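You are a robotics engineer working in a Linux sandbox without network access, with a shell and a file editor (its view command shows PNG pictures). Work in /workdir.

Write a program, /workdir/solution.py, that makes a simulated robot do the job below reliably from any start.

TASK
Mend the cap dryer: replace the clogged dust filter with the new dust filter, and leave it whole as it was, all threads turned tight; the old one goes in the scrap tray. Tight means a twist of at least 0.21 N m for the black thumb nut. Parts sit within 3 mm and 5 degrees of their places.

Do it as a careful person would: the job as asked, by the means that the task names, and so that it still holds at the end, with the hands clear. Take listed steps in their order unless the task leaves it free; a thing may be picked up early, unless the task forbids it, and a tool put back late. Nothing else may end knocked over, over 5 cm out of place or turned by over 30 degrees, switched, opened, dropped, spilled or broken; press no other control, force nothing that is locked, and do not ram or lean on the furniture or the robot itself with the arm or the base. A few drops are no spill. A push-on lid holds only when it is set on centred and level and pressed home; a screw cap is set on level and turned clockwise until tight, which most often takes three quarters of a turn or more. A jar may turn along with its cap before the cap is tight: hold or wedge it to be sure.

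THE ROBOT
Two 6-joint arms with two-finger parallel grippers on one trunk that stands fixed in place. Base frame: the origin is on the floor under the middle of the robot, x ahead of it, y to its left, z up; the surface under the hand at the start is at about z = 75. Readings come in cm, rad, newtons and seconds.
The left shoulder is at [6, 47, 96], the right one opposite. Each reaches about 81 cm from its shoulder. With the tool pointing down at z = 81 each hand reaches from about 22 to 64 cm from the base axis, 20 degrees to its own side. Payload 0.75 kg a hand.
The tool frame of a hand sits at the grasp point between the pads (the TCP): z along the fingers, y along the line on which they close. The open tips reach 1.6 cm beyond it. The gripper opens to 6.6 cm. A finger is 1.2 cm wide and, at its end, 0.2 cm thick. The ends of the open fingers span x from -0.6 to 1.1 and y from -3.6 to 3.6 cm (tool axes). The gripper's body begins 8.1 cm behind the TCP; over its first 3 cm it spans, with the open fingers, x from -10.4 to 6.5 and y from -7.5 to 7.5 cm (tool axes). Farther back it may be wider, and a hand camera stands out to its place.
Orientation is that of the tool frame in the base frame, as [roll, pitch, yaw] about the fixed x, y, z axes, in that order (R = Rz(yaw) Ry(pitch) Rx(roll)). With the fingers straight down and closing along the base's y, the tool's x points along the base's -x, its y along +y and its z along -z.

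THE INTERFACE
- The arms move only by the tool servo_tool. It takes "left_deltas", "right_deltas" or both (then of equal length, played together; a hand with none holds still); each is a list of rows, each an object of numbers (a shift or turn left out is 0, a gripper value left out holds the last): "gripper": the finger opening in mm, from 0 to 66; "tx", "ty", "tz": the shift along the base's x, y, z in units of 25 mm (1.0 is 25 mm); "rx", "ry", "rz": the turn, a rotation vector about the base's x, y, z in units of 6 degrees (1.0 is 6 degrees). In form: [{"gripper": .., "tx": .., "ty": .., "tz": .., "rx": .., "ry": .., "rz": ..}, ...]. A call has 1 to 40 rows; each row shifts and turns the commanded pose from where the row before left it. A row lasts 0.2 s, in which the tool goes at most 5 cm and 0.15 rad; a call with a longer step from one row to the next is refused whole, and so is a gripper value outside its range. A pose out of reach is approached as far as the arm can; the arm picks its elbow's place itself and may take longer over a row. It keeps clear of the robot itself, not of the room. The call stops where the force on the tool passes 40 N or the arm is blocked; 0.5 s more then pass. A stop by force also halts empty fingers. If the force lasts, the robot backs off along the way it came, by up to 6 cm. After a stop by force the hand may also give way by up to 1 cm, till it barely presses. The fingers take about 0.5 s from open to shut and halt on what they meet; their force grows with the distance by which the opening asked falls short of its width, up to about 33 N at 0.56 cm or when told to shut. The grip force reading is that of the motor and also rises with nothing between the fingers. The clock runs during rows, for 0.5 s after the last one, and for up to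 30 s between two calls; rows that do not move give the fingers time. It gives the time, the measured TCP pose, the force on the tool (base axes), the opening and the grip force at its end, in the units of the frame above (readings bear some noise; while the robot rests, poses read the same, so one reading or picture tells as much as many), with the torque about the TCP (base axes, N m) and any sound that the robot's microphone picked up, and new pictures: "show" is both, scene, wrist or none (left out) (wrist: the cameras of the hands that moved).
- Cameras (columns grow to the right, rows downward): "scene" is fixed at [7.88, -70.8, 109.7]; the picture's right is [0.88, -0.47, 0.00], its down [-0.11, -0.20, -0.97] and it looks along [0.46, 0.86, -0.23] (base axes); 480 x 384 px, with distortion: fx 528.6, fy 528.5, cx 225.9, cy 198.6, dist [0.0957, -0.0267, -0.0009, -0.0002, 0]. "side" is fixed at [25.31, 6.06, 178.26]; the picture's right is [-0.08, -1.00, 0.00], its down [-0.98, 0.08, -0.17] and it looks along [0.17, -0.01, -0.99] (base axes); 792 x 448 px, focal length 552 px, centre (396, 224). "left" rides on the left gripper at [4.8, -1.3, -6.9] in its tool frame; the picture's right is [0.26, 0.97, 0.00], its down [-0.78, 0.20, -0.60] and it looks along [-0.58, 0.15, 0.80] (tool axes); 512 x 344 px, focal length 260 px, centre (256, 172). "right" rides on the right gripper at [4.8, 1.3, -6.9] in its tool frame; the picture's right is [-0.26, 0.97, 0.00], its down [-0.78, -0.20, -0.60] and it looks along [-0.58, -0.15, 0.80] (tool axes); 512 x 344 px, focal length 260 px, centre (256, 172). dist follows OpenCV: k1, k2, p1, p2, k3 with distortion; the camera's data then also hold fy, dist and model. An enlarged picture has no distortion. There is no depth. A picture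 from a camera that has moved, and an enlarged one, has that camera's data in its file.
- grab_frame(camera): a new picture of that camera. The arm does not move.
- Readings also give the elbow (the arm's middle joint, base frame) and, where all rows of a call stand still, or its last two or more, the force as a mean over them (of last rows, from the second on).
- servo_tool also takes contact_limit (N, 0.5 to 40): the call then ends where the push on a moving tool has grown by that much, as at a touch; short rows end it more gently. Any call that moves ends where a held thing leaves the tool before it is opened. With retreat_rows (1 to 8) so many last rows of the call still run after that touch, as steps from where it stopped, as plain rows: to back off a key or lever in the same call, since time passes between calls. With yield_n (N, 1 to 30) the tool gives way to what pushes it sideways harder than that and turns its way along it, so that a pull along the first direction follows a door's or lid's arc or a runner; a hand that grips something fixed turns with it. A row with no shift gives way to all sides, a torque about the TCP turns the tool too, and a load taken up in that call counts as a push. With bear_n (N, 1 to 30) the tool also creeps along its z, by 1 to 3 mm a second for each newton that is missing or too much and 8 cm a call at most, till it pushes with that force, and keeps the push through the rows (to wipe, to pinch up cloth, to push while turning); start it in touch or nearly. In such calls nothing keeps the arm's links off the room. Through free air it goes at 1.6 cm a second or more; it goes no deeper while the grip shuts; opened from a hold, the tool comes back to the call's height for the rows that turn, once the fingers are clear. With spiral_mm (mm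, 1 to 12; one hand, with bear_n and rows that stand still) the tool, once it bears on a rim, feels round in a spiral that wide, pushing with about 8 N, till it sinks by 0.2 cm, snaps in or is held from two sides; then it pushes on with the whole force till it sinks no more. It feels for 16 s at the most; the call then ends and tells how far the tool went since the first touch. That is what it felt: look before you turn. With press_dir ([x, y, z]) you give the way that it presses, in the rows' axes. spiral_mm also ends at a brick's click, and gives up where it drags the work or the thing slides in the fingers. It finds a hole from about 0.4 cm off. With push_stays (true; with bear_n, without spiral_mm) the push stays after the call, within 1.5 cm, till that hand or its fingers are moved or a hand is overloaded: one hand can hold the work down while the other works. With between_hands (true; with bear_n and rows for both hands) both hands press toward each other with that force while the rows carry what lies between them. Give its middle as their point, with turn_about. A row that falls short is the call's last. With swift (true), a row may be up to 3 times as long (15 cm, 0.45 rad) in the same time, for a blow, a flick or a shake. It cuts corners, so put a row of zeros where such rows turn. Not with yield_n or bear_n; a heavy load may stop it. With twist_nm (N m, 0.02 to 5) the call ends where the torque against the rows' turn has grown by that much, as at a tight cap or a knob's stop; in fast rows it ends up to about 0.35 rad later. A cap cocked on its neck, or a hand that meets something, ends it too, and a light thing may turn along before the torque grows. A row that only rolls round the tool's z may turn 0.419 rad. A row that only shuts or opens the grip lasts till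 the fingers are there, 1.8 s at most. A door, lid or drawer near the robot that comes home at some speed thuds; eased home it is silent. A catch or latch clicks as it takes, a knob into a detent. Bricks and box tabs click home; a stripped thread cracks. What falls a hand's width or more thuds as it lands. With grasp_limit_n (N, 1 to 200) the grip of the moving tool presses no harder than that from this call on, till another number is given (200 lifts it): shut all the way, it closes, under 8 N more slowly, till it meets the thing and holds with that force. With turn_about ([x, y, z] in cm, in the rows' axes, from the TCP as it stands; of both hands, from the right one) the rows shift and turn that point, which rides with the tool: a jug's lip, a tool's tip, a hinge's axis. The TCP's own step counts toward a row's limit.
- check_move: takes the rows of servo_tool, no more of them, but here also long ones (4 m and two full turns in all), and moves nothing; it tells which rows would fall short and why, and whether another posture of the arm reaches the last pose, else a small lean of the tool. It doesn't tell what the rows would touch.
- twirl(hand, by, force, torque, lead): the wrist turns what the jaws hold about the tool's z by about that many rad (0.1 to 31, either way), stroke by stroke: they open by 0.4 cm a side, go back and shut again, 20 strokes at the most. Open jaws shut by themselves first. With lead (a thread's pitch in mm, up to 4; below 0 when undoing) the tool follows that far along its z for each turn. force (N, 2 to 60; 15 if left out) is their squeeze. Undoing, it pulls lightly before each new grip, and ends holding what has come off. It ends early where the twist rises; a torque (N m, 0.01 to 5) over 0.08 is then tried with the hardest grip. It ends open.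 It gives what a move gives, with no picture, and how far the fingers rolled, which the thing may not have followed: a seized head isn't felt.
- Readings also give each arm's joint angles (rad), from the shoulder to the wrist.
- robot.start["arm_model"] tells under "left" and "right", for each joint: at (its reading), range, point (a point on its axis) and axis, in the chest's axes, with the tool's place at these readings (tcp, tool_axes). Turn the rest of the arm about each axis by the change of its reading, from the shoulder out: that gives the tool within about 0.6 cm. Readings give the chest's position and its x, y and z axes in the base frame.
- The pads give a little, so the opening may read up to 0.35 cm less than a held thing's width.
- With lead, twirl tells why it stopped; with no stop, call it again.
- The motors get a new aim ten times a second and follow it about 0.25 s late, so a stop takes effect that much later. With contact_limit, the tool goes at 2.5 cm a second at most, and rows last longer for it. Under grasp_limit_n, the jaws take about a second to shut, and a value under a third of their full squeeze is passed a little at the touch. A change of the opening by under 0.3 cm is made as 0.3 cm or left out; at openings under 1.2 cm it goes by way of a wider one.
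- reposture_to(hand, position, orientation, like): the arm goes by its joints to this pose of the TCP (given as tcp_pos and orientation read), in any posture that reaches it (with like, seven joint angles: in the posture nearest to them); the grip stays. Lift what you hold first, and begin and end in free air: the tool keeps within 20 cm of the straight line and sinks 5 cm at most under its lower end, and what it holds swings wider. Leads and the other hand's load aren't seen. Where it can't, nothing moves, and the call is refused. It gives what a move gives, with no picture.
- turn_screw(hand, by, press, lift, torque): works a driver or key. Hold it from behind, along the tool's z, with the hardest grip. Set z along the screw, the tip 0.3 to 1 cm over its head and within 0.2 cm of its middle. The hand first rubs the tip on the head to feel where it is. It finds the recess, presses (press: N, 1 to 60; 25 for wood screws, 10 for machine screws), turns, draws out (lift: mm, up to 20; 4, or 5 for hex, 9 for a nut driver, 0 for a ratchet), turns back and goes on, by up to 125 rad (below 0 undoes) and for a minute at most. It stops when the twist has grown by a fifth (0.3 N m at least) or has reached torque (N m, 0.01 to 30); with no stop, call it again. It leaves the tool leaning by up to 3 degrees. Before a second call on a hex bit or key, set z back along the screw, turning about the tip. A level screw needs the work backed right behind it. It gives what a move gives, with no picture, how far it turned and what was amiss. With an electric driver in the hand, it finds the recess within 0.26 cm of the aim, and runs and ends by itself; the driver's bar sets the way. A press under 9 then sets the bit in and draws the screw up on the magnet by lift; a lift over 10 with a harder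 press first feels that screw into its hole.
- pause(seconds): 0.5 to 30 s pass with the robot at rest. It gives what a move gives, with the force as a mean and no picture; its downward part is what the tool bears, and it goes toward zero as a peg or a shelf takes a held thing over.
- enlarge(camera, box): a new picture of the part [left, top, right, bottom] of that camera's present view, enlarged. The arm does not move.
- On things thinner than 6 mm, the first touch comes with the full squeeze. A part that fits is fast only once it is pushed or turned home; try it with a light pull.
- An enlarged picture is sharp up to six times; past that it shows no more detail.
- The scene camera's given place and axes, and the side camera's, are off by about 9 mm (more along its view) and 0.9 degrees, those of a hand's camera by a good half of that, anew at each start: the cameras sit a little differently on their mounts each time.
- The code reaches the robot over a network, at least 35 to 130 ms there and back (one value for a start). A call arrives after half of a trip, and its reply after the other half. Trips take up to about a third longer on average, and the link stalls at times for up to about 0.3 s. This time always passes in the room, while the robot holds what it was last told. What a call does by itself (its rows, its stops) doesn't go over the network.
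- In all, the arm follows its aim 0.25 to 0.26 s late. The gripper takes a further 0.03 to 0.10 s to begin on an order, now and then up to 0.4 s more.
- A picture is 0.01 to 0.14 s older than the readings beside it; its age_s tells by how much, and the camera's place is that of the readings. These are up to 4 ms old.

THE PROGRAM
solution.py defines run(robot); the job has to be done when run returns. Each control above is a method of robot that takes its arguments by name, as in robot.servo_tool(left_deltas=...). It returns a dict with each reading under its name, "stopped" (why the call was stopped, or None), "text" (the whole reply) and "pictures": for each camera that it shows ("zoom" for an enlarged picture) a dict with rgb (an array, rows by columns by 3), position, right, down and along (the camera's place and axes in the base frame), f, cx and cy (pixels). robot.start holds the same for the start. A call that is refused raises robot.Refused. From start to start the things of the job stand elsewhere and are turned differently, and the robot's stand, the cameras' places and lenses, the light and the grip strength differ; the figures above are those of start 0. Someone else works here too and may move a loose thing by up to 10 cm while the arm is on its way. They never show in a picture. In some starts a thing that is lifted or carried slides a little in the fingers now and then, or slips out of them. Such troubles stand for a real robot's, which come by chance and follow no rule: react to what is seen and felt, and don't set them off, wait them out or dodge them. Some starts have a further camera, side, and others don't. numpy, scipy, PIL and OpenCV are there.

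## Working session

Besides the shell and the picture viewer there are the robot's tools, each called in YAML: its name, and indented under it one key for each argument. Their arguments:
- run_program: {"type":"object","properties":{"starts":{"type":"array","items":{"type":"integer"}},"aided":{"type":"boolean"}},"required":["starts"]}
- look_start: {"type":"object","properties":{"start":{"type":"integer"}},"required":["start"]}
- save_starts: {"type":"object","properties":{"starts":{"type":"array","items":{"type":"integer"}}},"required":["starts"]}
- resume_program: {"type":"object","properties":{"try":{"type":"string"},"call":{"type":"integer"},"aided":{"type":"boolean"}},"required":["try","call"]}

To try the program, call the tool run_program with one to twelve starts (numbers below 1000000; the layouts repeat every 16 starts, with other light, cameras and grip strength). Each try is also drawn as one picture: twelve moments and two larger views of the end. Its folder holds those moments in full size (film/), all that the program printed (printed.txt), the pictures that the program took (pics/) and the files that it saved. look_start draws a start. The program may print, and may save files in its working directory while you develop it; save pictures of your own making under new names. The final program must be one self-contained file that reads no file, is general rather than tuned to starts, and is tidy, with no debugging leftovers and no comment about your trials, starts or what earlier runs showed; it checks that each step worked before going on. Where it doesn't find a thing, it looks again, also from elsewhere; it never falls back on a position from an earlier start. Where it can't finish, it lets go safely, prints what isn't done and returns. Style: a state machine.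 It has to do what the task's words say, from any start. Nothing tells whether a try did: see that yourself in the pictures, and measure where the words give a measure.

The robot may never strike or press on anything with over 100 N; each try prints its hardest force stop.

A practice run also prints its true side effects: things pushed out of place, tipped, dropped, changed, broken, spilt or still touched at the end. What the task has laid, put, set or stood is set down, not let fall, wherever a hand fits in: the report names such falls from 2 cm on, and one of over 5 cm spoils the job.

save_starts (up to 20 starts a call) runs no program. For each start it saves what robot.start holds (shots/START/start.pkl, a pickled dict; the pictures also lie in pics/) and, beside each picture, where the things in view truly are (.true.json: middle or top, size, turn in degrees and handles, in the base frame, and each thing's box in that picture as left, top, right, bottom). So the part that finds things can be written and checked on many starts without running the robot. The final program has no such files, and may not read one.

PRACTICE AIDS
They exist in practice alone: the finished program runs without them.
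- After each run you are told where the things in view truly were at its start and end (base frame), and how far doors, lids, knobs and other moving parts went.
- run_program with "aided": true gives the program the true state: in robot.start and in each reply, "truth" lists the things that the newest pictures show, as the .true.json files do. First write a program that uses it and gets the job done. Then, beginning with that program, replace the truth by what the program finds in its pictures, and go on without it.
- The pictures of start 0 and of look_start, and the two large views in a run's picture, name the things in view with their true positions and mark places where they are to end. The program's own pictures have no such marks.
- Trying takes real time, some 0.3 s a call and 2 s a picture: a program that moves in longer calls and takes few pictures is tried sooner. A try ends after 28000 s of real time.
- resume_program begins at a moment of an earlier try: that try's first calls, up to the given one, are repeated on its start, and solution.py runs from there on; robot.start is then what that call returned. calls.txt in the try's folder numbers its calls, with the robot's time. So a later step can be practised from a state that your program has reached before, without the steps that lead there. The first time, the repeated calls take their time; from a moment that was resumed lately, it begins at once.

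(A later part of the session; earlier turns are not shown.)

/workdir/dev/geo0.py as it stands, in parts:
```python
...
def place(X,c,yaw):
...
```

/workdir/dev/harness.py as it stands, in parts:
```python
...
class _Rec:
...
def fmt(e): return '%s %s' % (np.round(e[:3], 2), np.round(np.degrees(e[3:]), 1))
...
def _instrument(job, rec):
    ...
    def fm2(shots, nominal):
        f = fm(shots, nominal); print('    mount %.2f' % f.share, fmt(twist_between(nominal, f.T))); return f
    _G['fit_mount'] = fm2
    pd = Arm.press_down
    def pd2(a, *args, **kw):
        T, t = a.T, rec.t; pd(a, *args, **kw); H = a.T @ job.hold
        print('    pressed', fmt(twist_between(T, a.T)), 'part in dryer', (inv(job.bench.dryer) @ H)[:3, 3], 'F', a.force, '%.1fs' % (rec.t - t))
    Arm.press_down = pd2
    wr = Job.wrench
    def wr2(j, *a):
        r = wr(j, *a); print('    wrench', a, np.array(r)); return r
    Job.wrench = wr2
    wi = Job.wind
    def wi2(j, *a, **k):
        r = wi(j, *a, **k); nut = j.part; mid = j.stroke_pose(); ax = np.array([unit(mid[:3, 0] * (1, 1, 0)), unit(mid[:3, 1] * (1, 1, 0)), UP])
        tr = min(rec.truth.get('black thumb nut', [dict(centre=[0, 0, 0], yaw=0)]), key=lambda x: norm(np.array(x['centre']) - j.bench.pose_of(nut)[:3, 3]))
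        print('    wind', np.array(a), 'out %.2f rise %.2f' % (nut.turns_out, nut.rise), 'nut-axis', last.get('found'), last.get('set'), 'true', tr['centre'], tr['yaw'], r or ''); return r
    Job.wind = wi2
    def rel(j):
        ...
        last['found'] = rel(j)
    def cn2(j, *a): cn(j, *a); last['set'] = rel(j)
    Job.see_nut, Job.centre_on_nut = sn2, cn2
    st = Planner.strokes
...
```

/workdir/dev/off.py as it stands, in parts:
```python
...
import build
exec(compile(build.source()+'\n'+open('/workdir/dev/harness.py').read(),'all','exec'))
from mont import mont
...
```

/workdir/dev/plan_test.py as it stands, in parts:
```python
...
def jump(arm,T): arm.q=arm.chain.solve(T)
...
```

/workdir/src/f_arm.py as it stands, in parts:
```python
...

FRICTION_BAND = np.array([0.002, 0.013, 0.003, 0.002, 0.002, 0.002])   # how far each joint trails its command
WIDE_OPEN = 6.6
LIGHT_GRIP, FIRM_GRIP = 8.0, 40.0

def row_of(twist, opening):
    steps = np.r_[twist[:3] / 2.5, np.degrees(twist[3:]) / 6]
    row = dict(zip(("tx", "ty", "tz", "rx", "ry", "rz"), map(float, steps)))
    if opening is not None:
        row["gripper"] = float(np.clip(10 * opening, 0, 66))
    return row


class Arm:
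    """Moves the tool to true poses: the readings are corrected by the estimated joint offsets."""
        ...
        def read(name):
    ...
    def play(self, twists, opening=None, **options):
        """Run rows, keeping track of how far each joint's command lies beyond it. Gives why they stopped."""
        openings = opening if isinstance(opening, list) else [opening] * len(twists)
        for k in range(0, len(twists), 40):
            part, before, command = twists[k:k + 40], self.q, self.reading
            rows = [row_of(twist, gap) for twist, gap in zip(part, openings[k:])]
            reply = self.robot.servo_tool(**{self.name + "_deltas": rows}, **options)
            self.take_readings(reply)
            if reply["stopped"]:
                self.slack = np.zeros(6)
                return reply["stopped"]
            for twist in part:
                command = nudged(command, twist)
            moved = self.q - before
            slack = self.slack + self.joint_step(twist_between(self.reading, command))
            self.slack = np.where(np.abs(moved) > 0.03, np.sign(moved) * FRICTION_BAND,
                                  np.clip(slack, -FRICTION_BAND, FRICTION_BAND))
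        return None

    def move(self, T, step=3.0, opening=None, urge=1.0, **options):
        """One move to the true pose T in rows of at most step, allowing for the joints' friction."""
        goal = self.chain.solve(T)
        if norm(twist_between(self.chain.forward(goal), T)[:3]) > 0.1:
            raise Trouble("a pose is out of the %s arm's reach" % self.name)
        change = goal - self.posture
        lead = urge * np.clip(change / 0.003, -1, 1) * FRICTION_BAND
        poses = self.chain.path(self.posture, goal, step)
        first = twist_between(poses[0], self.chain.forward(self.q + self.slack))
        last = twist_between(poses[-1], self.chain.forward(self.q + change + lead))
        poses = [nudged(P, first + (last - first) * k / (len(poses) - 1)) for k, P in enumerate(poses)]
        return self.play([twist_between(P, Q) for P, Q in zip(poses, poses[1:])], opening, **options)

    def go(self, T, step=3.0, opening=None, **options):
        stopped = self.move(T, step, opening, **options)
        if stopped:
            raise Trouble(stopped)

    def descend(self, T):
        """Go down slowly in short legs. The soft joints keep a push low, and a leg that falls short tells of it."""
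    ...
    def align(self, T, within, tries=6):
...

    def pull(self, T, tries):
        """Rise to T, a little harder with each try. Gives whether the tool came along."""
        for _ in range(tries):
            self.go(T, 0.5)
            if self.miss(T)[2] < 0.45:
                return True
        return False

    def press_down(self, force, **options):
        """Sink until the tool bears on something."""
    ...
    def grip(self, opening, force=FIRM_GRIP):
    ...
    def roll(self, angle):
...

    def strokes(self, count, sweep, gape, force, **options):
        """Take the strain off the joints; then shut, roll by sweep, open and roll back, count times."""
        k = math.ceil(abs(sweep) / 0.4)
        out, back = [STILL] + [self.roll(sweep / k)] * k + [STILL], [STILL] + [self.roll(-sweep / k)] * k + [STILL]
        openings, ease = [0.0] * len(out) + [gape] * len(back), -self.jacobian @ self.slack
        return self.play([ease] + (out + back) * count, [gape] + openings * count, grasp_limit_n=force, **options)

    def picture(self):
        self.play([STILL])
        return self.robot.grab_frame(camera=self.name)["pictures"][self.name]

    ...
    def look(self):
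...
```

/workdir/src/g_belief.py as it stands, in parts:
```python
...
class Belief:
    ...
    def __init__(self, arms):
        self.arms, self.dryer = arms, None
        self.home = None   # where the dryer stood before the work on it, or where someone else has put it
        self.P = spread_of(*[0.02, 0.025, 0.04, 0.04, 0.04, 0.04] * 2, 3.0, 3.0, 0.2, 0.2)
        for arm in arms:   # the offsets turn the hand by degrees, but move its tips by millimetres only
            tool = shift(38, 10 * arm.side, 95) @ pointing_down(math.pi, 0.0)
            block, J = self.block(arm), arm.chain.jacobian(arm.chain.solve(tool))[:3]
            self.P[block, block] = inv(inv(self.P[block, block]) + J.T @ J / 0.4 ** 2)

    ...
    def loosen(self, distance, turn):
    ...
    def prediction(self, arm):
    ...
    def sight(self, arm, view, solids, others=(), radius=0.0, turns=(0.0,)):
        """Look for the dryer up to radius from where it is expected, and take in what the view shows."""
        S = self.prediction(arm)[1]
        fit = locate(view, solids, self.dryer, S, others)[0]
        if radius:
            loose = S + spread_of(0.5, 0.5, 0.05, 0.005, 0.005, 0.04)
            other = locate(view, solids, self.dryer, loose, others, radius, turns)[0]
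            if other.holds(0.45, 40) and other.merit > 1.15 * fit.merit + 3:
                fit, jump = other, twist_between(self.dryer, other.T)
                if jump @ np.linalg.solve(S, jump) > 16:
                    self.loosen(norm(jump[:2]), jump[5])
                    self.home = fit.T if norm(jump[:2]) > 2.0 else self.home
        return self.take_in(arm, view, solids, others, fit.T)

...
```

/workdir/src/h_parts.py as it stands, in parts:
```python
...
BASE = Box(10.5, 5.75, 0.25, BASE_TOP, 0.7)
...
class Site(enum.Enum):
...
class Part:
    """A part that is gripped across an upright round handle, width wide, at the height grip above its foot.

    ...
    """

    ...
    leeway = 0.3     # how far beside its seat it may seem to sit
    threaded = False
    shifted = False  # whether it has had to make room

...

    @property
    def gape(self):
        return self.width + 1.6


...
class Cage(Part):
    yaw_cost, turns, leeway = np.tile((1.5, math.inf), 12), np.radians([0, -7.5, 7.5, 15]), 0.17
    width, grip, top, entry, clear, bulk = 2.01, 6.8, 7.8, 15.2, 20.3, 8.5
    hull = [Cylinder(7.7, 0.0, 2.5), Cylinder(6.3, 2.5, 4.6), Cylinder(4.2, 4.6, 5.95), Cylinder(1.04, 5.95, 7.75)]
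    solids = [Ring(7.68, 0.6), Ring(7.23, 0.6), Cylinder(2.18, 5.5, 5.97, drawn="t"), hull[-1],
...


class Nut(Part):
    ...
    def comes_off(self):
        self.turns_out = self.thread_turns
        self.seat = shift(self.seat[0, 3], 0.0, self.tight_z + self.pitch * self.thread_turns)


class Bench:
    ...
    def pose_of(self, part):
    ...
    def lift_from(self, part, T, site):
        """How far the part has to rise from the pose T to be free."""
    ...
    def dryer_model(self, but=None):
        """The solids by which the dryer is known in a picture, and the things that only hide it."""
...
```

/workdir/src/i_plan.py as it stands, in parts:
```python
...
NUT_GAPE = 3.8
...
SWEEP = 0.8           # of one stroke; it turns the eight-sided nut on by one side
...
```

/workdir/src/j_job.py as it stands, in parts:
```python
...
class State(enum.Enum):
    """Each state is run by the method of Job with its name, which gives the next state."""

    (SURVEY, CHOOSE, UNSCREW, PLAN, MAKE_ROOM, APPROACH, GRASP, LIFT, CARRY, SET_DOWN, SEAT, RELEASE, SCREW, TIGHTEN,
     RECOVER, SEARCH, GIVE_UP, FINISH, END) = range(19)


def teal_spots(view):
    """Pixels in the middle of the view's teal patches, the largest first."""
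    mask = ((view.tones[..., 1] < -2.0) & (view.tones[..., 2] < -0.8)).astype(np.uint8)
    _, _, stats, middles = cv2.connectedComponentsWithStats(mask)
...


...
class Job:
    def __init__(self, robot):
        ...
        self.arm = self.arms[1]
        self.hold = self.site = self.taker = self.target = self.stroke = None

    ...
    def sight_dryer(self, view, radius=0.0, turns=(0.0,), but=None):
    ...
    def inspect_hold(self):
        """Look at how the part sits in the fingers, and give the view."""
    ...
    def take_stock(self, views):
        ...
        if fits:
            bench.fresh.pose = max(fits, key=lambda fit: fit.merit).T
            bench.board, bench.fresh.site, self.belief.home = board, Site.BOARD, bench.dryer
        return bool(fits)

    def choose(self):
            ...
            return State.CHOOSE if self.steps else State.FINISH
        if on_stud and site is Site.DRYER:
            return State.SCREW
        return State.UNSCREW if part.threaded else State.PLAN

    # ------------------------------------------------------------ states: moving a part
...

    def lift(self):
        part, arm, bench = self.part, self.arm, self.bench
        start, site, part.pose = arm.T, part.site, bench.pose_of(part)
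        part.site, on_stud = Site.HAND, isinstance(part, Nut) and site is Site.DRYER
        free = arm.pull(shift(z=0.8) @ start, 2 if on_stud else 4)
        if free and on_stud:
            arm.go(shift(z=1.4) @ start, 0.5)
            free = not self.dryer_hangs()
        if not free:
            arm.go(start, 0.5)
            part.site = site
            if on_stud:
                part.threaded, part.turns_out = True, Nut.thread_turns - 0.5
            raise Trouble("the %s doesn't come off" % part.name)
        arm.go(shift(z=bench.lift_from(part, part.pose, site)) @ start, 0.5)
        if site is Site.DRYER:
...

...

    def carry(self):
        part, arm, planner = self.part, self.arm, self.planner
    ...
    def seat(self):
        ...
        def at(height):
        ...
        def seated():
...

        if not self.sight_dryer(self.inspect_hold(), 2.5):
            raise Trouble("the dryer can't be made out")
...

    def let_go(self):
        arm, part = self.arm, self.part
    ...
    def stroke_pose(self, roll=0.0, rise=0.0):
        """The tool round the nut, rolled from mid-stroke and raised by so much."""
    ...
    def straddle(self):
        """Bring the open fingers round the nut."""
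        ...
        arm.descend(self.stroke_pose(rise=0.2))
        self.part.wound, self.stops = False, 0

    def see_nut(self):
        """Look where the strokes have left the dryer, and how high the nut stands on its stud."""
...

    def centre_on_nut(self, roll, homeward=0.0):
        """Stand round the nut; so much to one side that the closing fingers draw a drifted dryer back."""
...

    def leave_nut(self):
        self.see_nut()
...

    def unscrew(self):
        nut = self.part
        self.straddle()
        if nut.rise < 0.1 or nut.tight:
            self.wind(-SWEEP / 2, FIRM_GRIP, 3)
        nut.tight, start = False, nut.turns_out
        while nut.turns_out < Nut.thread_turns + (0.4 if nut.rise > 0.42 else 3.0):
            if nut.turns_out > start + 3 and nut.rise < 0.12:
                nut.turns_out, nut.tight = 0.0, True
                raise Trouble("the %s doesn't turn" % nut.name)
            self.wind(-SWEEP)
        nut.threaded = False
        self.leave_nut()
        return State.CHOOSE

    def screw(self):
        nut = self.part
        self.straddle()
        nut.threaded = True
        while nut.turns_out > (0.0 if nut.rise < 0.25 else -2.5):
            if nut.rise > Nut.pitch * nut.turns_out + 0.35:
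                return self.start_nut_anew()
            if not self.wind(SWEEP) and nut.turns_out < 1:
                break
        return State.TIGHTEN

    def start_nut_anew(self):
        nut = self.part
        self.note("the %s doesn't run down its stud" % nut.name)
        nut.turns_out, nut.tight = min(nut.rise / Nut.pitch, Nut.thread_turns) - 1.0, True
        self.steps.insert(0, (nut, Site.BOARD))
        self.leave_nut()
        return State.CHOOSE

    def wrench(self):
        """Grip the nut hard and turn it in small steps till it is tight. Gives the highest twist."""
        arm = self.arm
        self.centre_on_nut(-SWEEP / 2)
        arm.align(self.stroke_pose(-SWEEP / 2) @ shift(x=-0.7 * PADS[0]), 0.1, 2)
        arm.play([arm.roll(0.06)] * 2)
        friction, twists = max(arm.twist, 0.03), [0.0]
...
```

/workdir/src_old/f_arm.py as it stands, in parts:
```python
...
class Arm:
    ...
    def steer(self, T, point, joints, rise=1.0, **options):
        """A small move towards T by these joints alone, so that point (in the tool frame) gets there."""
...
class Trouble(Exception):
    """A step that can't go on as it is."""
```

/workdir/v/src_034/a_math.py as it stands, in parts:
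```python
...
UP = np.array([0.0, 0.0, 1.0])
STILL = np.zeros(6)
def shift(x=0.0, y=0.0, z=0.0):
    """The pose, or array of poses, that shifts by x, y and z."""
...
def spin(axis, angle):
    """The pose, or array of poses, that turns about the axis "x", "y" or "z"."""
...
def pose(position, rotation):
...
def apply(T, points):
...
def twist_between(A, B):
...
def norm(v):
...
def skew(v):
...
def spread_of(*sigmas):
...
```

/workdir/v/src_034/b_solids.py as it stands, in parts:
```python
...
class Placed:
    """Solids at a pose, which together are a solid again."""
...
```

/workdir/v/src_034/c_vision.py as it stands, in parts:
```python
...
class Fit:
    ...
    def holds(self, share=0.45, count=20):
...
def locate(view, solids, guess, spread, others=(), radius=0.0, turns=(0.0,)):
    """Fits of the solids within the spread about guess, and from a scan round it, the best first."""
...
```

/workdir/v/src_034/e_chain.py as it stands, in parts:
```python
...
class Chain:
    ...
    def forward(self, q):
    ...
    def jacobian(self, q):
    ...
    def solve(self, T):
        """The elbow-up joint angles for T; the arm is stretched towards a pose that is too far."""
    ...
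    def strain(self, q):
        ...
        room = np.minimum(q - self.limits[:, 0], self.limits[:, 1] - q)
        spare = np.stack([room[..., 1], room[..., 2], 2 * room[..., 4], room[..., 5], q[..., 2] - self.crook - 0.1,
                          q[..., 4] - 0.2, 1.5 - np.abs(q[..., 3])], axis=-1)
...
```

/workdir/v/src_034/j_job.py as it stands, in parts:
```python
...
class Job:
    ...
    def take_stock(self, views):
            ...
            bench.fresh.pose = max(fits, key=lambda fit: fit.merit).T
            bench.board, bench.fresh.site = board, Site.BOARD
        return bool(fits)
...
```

View /workdir/v/m.png

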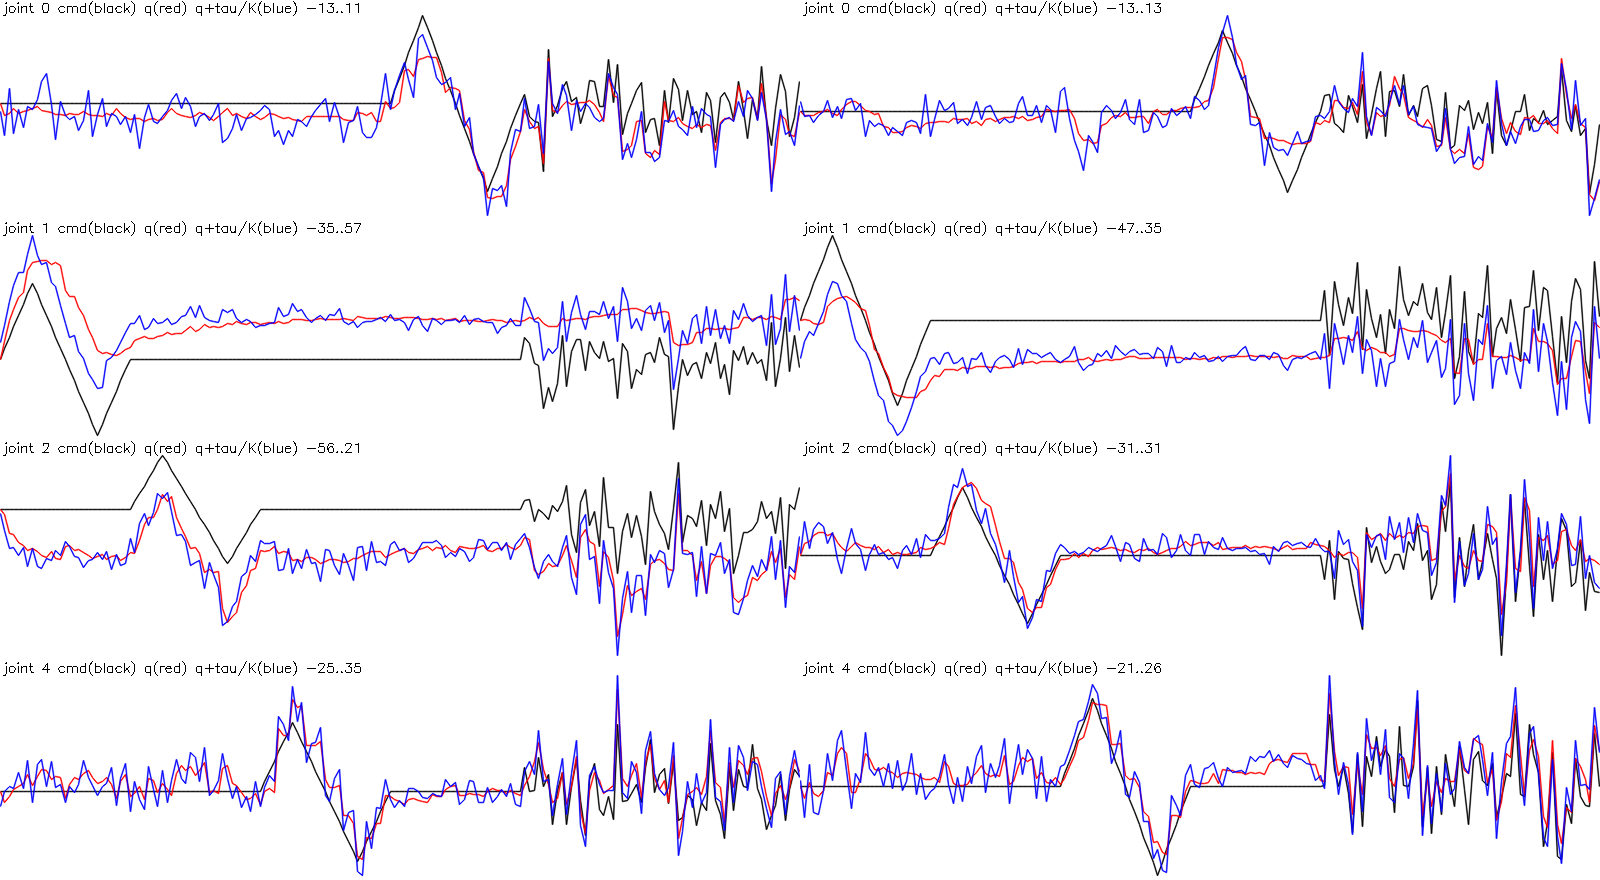

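```bash
cd /workdir; cp -r src v/src_035; python3 - <<'E'
def sub(p,*pairs):
    s=open(p).read()
    for a,b in pairs:
        if isinstance(a,tuple):
            i=s.index(a[0]); j=s.index(a[1],i); s=s[:i]+b+s[j:]
        else:
            assert s.count(a)==1,(p,a,s.count(a)); s=s.replace(a,b)
    open(p,'w').write(s)
open('tools/sub.py','w').write('''def sub(p,*pairs):
    p='/workdir/'+p; s=open(p).read()
    for a,b in pairs:
        if isinstance(a,tuple):
            i=s.index(a[0]); j=s.index(a[1],i); s=s[:i]+b+s[j:]
        else:
            assert s.count(a)==1,(p,a,s.count(a)); s=s.replace(a,b)
    open(p,'w').write(s)
''')
sub('src/f_arm.py',
 ("FRICTION_BAND = np.array([0.002, 0.013, 0.003, 0.002, 0.002, 0.002])   # how far each joint trails its command\n",
  "# how far each joint's command has to lead it before it moves, backwards and forwards\n"
  "FRICTION_BAND = np.array([[-0.002, -0.017, -0.004, -0.002, -0.003, -0.002], [0.002, 0.009, 0.004, 0.002, 0.003, 0.002]])\n"
  "ARM_STIFFNESS = np.array([15000.0, 15000.0, 20000.0])   # of the first three joints, in N cm a rad\n"),
 ("def row_of(", '''def lead_for(change, ramp):
    """The lead that moves each joint by that change; a change under ramp gets only its share."""
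    return np.minimum(np.abs(change) / ramp, 1) * np.where(change < 0, *FRICTION_BAND)


def row_of('''),
 ("""            self.slack = np.where(np.abs(moved) > 0.03, np.sign(moved) * FRICTION_BAND,
                                  np.clip(slack, -FRICTION_BAND, FRICTION_BAND))
""","""            self.slack = np.where(np.abs(moved) > 0.03, lead_for(moved, 0.03), np.clip(slack, *FRICTION_BAND))
"""),
 ("def move(self, T, step=3.0, opening=None, urge=1.0, **options):","def move(self, T, step=3.0, opening=None):"),
 ("        lead = urge * np.clip(change / 0.003, -1, 1) * FRICTION_BAND\n",""),
 ("self.q + change + lead))","self.q + change + lead_for(change, 0.003)))"),
 ("zip(poses, poses[1:])], opening, **options)","zip(poses, poses[1:])], opening)"),
 ("""    def go(self, T, step=3.0, opening=None, **options):
        stopped = self.move(T, step, opening, **options)""","""    def go(self, T, step=3.0, opening=None):
        stopped = self.move(T, step, opening)"""),
 ("    def pull(self", '''    def steer(self, T, point, within, tries=5):
        """Bring a point of the tool frame over its place at T, by the turret and the wrist: they stick least."""
        light, weights = [0, 3, 4, 5], np.array([1.0, 1.0, 0.0, 3.0, 3.0, 8.0])
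        for _ in range(tries):
            miss = twist_between(self.T @ shift(*point), T @ shift(*point))
            if norm(miss[:2]) < within and abs(miss[5]) < 0.012:
                break
            J, change = self.jacobian_at(point), np.zeros(6)
            change[light] = np.linalg.lstsq(weights[:, None] * J[:, light], 0.85 * weights * miss, rcond=None)[0]
            self.go(self.chain.forward(self.posture + change), 0.5)

    def pull(self'''),
 ("    @property\n    def posture(self):", '''    def jacobian_at(self, point):
        """How a point of the tool frame moves with the joints."""
        J = self.jacobian.copy()
        J[:3] -= skew(self.reading[:3, :3] @ point) @ J[3:]
        return J

    @property
    def posture(self):'''),
 (("    def strokes(self","    def picture"), '''    def strokes(self, T, count, sweep, gape, force, keep_hold=False):
        """With the joints aimed at T and no further: shut, roll by sweep, open and roll back, count times."""
        k = math.ceil(abs(sweep) / 0.4)
        out, back = [STILL] + [self.roll(sweep / k)] * k + [STILL], [STILL] + [self.roll(-sweep / k)] * k + [STILL]
        self.slack[:3] = -self.force @ self.jacobian_at(-self.chain.hand * UP)[:3, :3] / ARM_STIFFNESS
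        rows = [self.jacobian @ (self.chain.solve(T) - self.posture - self.slack), STILL] + (out + back) * count
        openings = [gape] * 2 + ([0.0] * len(out) + [gape] * len(back)) * count
        return self.play(rows[:-len(back)] if keep_hold else rows, openings, grasp_limit_n=force)

'''))
sub('src/e_chain.py',("room[..., 5], q[..., 2]","room[..., 5] - 0.1, q[..., 2]"))
sub('src/g_belief.py',("        self.home = None   # where the dryer stood before the work on it, or where someone else has put it\n",""),
 ("                    self.home = fit.T if norm(jump[:2]) > 2.0 else self.home\n",""))
sub('src/h_parts.py',
 ("    threaded = False\n    shifted","    guide = 0.0      # the height above its foot of the hole or pin that finds the seat\n    threaded = False\n    shifted"),
 ("    width, grip, top, entry, clear, bulk = 2.01, 6.8, 7.8, 15.2, 20.3, 8.5\n","    width, grip, top, entry, clear, bulk, guide = 2.01, 6.8, 7.8, 15.2, 20.3, 8.5, 4.5\n"),
 ("        self.turns_out = self.thread_turns\n","        self.threaded, self.turns_out = False, self.thread_turns\n"))
sub('src/j_job.py',
 (("    (SURVEY, CHOOSE","\n\ndef teal_spots"),"""    (SURVEY, CHOOSE, UNSCREW, DRAW_OFF, PLAN, MAKE_ROOM, APPROACH, GRASP, LIFT, CARRY, SET_DOWN, SEAT, RELEASE, SCREW,
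     TIGHTEN, RECOVER, SEARCH, GIVE_UP, FINISH, END) = range(20)
"""),
 ("self.target = self.stroke = None","self.target = self.stroke = self.anchor = None"),
 ("bench.board, bench.fresh.site, self.belief.home = board, Site.BOARD, bench.dryer","bench.board, bench.fresh.site = board, Site.BOARD"),
 ("""        if on_stud and site is Site.DRYER:
            return State.SCREW
        return State.UNSCREW if part.threaded else State.PLAN
""","""        if on_stud:
            return State.SCREW if site is Site.DRYER else State.UNSCREW
        return State.PLAN
"""),
 (("    def lift(self):","    def carry(self):"),'''    def lift(self):
        part, arm, bench = self.part, self.arm, self.bench
        start, site, part.pose = arm.T, part.site, bench.pose_of(part)
        part.site = Site.HAND
        if not arm.pull(shift(z=0.8) @ start, 4):
            arm.go(start, 0.5)
            part.site = site
            raise Trouble("the %s doesn't come off" % part.name)
        arm.go(shift(z=bench.lift_from(part, part.pose, site)) @ start, 0.5)
        if site is Site.DRYER:
            self.belief.loosen(0.15, 0.02)
        self.inspect_hold()
        return State.CARRY

'''),
 (("        if not self.sight_dryer(self.inspect_hold(), 2.5):","    def let_go"),'''        def guide():
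            return apply(self.hold, part.guide * UP)

        if not self.sight_dryer(self.inspect_hold(), 2.5):
            raise Trouble("the dryer can't be made out")
        arm.go(at(part.clear), 1.0)
        arm.align(at(part.clear), 0.15, 2)
        arm.descend(at(part.entry + 0.7))
        self.sight_dryer(self.inspect_hold())
        arm.align(at(part.entry + 0.4), 0.2, 2)
        arm.steer(at(part.entry), guide(), 0.06)
        if not isinstance(part, Nut):
            arm.press_down(3.0)
        if not seated():
            arm.press_down(4.0, spiral_mm=4)
        if not seated():
            arm.press_down(3.0)
        self.belief.loosen(0.1, 0.01)
        if not seated():
            raise Trouble("the %s doesn't find its seat" % part.name)
        for _ in range(3 if part is bench.cage else 0):   # its pin has play in the hood
            self.sight_dryer(self.inspect_hold())
            if norm(apply(inv(bench.dryer) @ arm.T, guide())[:2]) < 0.08:
                break
            arm.steer(at(part.entry), guide(), 0.05, 3)
        return State.RELEASE

'''),
 ("        self.part.wound, self.stops = False, 0\n","        self.part.wound, self.stops, self.anchor = False, 0, None\n"),
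 (("    def centre_on_nut(","    def leave_nut"),'''    def centre_on_nut(self, roll, play=0.0):
        """Stand round the nut, and give that pose. Within play the hand keeps to its first place.

        The strokes draw the nut onto the hand's axis, so a hand that always followed would walk off with the dryer.
        """
        for _ in range(2):
            self.see_nut()
            tool = self.stroke_pose(roll)
            self.anchor = self.stroke_pose() if self.anchor is None else self.anchor
            back = (self.anchor - self.stroke_pose())[:2, 3]
            tool = shift(*back * min(1.0, play / max(norm(back), 0.01))) @ tool
            miss = self.arm.miss(tool)
            if not play or norm(miss[:3]) > 0.3 or norm(miss[3:]) > 0.05:
                self.arm.align(tool, 0.1, 3)
            if norm(miss[3:]) < 0.2:
                break
        return tool

    def wind(self, sweep, count=4, force=LIGHT_GRIP, play=0.45, keep_hold=False):
        """Give the nut some strokes, clockwise if sweep is positive. Gives whether they all ran."""
        nut, tool = self.part, self.centre_on_nut(-sweep / 2, play)
        stopped, nut.wound = self.arm.strokes(tool, count, sweep, NUT_GAPE, force, keep_hold), True
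        self.stops = self.stops + 1 if stopped else 0
        if self.stops > 2:
            raise Trouble(stopped)
        if stopped:
            self.arm.grip(NUT_GAPE)
        else:
            nut.turns_out -= count * sweep / SWEEP / 8
        return not stopped

'''),
 (("    def unscrew(self):","    def start_nut_anew"),'''    def unscrew(self):
        nut = self.part
        self.straddle()
        if nut.rise < 0.1 or nut.tight:
            self.wind(-SWEEP / 2, 3, FIRM_GRIP, 0.0)
        nut.tight, start = False, nut.turns_out
        while nut.turns_out < Nut.thread_turns - (0.9 if nut.rise > 0.35 else -2.0):
            if nut.turns_out > start + 3 and nut.rise < 0.12:
                nut.turns_out, nut.tight = 0.0, True
                raise Trouble("the %s doesn't turn" % nut.name)
            self.wind(-SWEEP)
        return State.DRAW_OFF

    def draw_off(self):
        """One more stroke, and a try to lift the nut: once it is loose, a new grip could knock it off its stud."""
        nut, arm, bench = self.part, self.arm, self.bench
        if nut.turns_out > Nut.thread_turns + 5:
            nut.turns_out = Nut.thread_turns - 1.0
            raise Trouble("the %s doesn't come off" % nut.name)
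        if not self.wind(-SWEEP, 1, play=0.3, keep_hold=True):
            return State.DRAW_OFF
        if abs(arm.opening - nut.width) > 0.45:
            raise Trouble("the fingers missed the %s" % nut.name)
        start, self.hold = arm.T, inv(arm.T) @ bench.pose_of(nut)
        self.belief.loosen(0.2, 0.02)
        for rise in (1.3, 2.3):
            arm.go(shift(z=rise) @ start, 0.5)
            if self.dryer_hangs():
                arm.go(start, 0.5)
                arm.play([STILL] + [arm.roll(SWEEP / 2)] * 2, NUT_GAPE)
                return State.DRAW_OFF
        nut.comes_off()
        nut.site, nut.pose, self.site, self.taker = Site.HAND, bench.pose_of(nut), Site.BOARD, arm
        arm.grip(0.0)
        arm.go(shift(z=bench.lift_from(nut, nut.pose, Site.DRYER)) @ start, 0.5)
        self.inspect_hold()
        return State.CARRY

    def dryer_hangs(self):
        """Whether the lifted nut has taken its end of the dryer along."""
        nut, dryer, view = self.part, self.bench.dryer, self.arm.look()
        solids, others = self.bench.dryer_model(but=nut)
        others = [other for other in others if other.solids is not nut.solids]
        others.append(Placed(nut.solids, self.arm.T @ self.hold))
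        far = -math.copysign(BASE.half[0], nut.seat[0, 3])
        tilt = (others[-1].T - dryer @ nut.seat)[2, 3] / (far - nut.seat[0, 3])
        spread = self.belief.prediction(self.arm)[1] + spread_of(0.3, 0.3, 0.03, 0.003, 0.003, 0.03)
        level, *hanging = (locate(view, solids, dryer @ shift(far) @ spin("y", share * tilt) @ shift(-far), spread,
                                  others)[0] for share in (0.0, 0.65, 0.9))
        return any(fit.holds(0.45) and fit.merit > 1.2 * level.merit for fit in hanging)

    def screw(self):
        nut = self.part
        self.straddle()
        if not nut.threaded:
            nut.threaded = True
            self.wind(SWEEP, 1, play=0.0)
        while nut.turns_out > (0.0 if nut.rise < 0.25 else -2.5):
            if nut.rise > Nut.pitch * nut.turns_out + 0.35:
                return self.start_nut_anew()
            if not self.wind(SWEEP, play=0.0 if nut.turns_out > Nut.thread_turns - 0.5 else 0.45) and nut.turns_out < 1:
                break
        return State.TIGHTEN

'''))
sub('dev/harness.py',("    def cn2(j, *a): cn(j, *a); last['set'] = rel(j)","    def cn2(j, *a):\n        r = cn(j, *a); last['set'] = rel(j); return r"),
 ("print('    wind', np.array(a),","print('    wind', np.array(a), k or '',"),
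 ("    wr = Job.wrench\n","""    sr = Arm.steer
    def sr2(a, T, point, *args):
        m = lambda: twist_between(a.T @ shift(*point), T @ shift(*point)); m0, n0 = m(), rec.n; sr(a, T, point, *args); print('    steer', fmt(m0), '->', fmt(m()), rec.n - n0)
    Arm.steer = sr2
    wr = Job.wrench
"""))
E
sed -n '/def unscrew/,/def draw_off/p' src/j_job.py; ls runs/035_start27/s00*.pkl
```

```text
    def unscrew(self):
        nut = self.part
        self.straddle()
        if nut.rise < 0.1 or nut.tight:
            self.wind(-SWEEP / 2, 3, FIRM_GRIP, 0.0)
        nut.tight, start = False, nut.turns_out
        while nut.turns_out < Nut.thread_turns - (0.9 if nut.rise > 0.35 else -2.0):
            if nut.turns_out > start + 3 and nut.rise < 0.12:
                nut.turns_out, nut.tight = 0.0, True
                raise Trouble("the %s doesn't turn" % nut.name)
            self.wind(-SWEEP)
        return State.DRAW_OFF

    def draw_off(self):
runs/035_start27/s0000.pkl
runs/035_start27/s0028.pkl
runs/035_start27/s0029.pkl
runs/035_start27/s0035.pkl
runs/035_start27/s0043.pkl
runs/035_start27/s0047.pkl
runs/035_start27/s0050.pkl
runs/035_start27/s0055.pkl
runs/035_start27/s0060.pkl
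```

```bash
cd /workdir && ls && ls src && wc -l src/*.py && ls runs | tail -8
```

```text
dev
pics
runs
shots
solution.py
src
src_old
start0
tools
v
a_math.py
b_solids.py
c_vision.py
d_hand.py
e_chain.py
f_arm.py
g_belief.py
h_parts.py
i_plan.py
j_job.py
  106 src/a_math.py
  191 src/b_solids.py
  236 src/c_vision.py
   76 src/d_hand.py
   66 src/e_chain.py
  184 src/f_arm.py
   72 src/g_belief.py
  167 src/h_parts.py
  280 src/i_plan.py
  626 src/j_job.py
 2004 total
032_start3
033_start3
033_start4
034_start3
034_start4
035_start16
035_start27
036_start8
```

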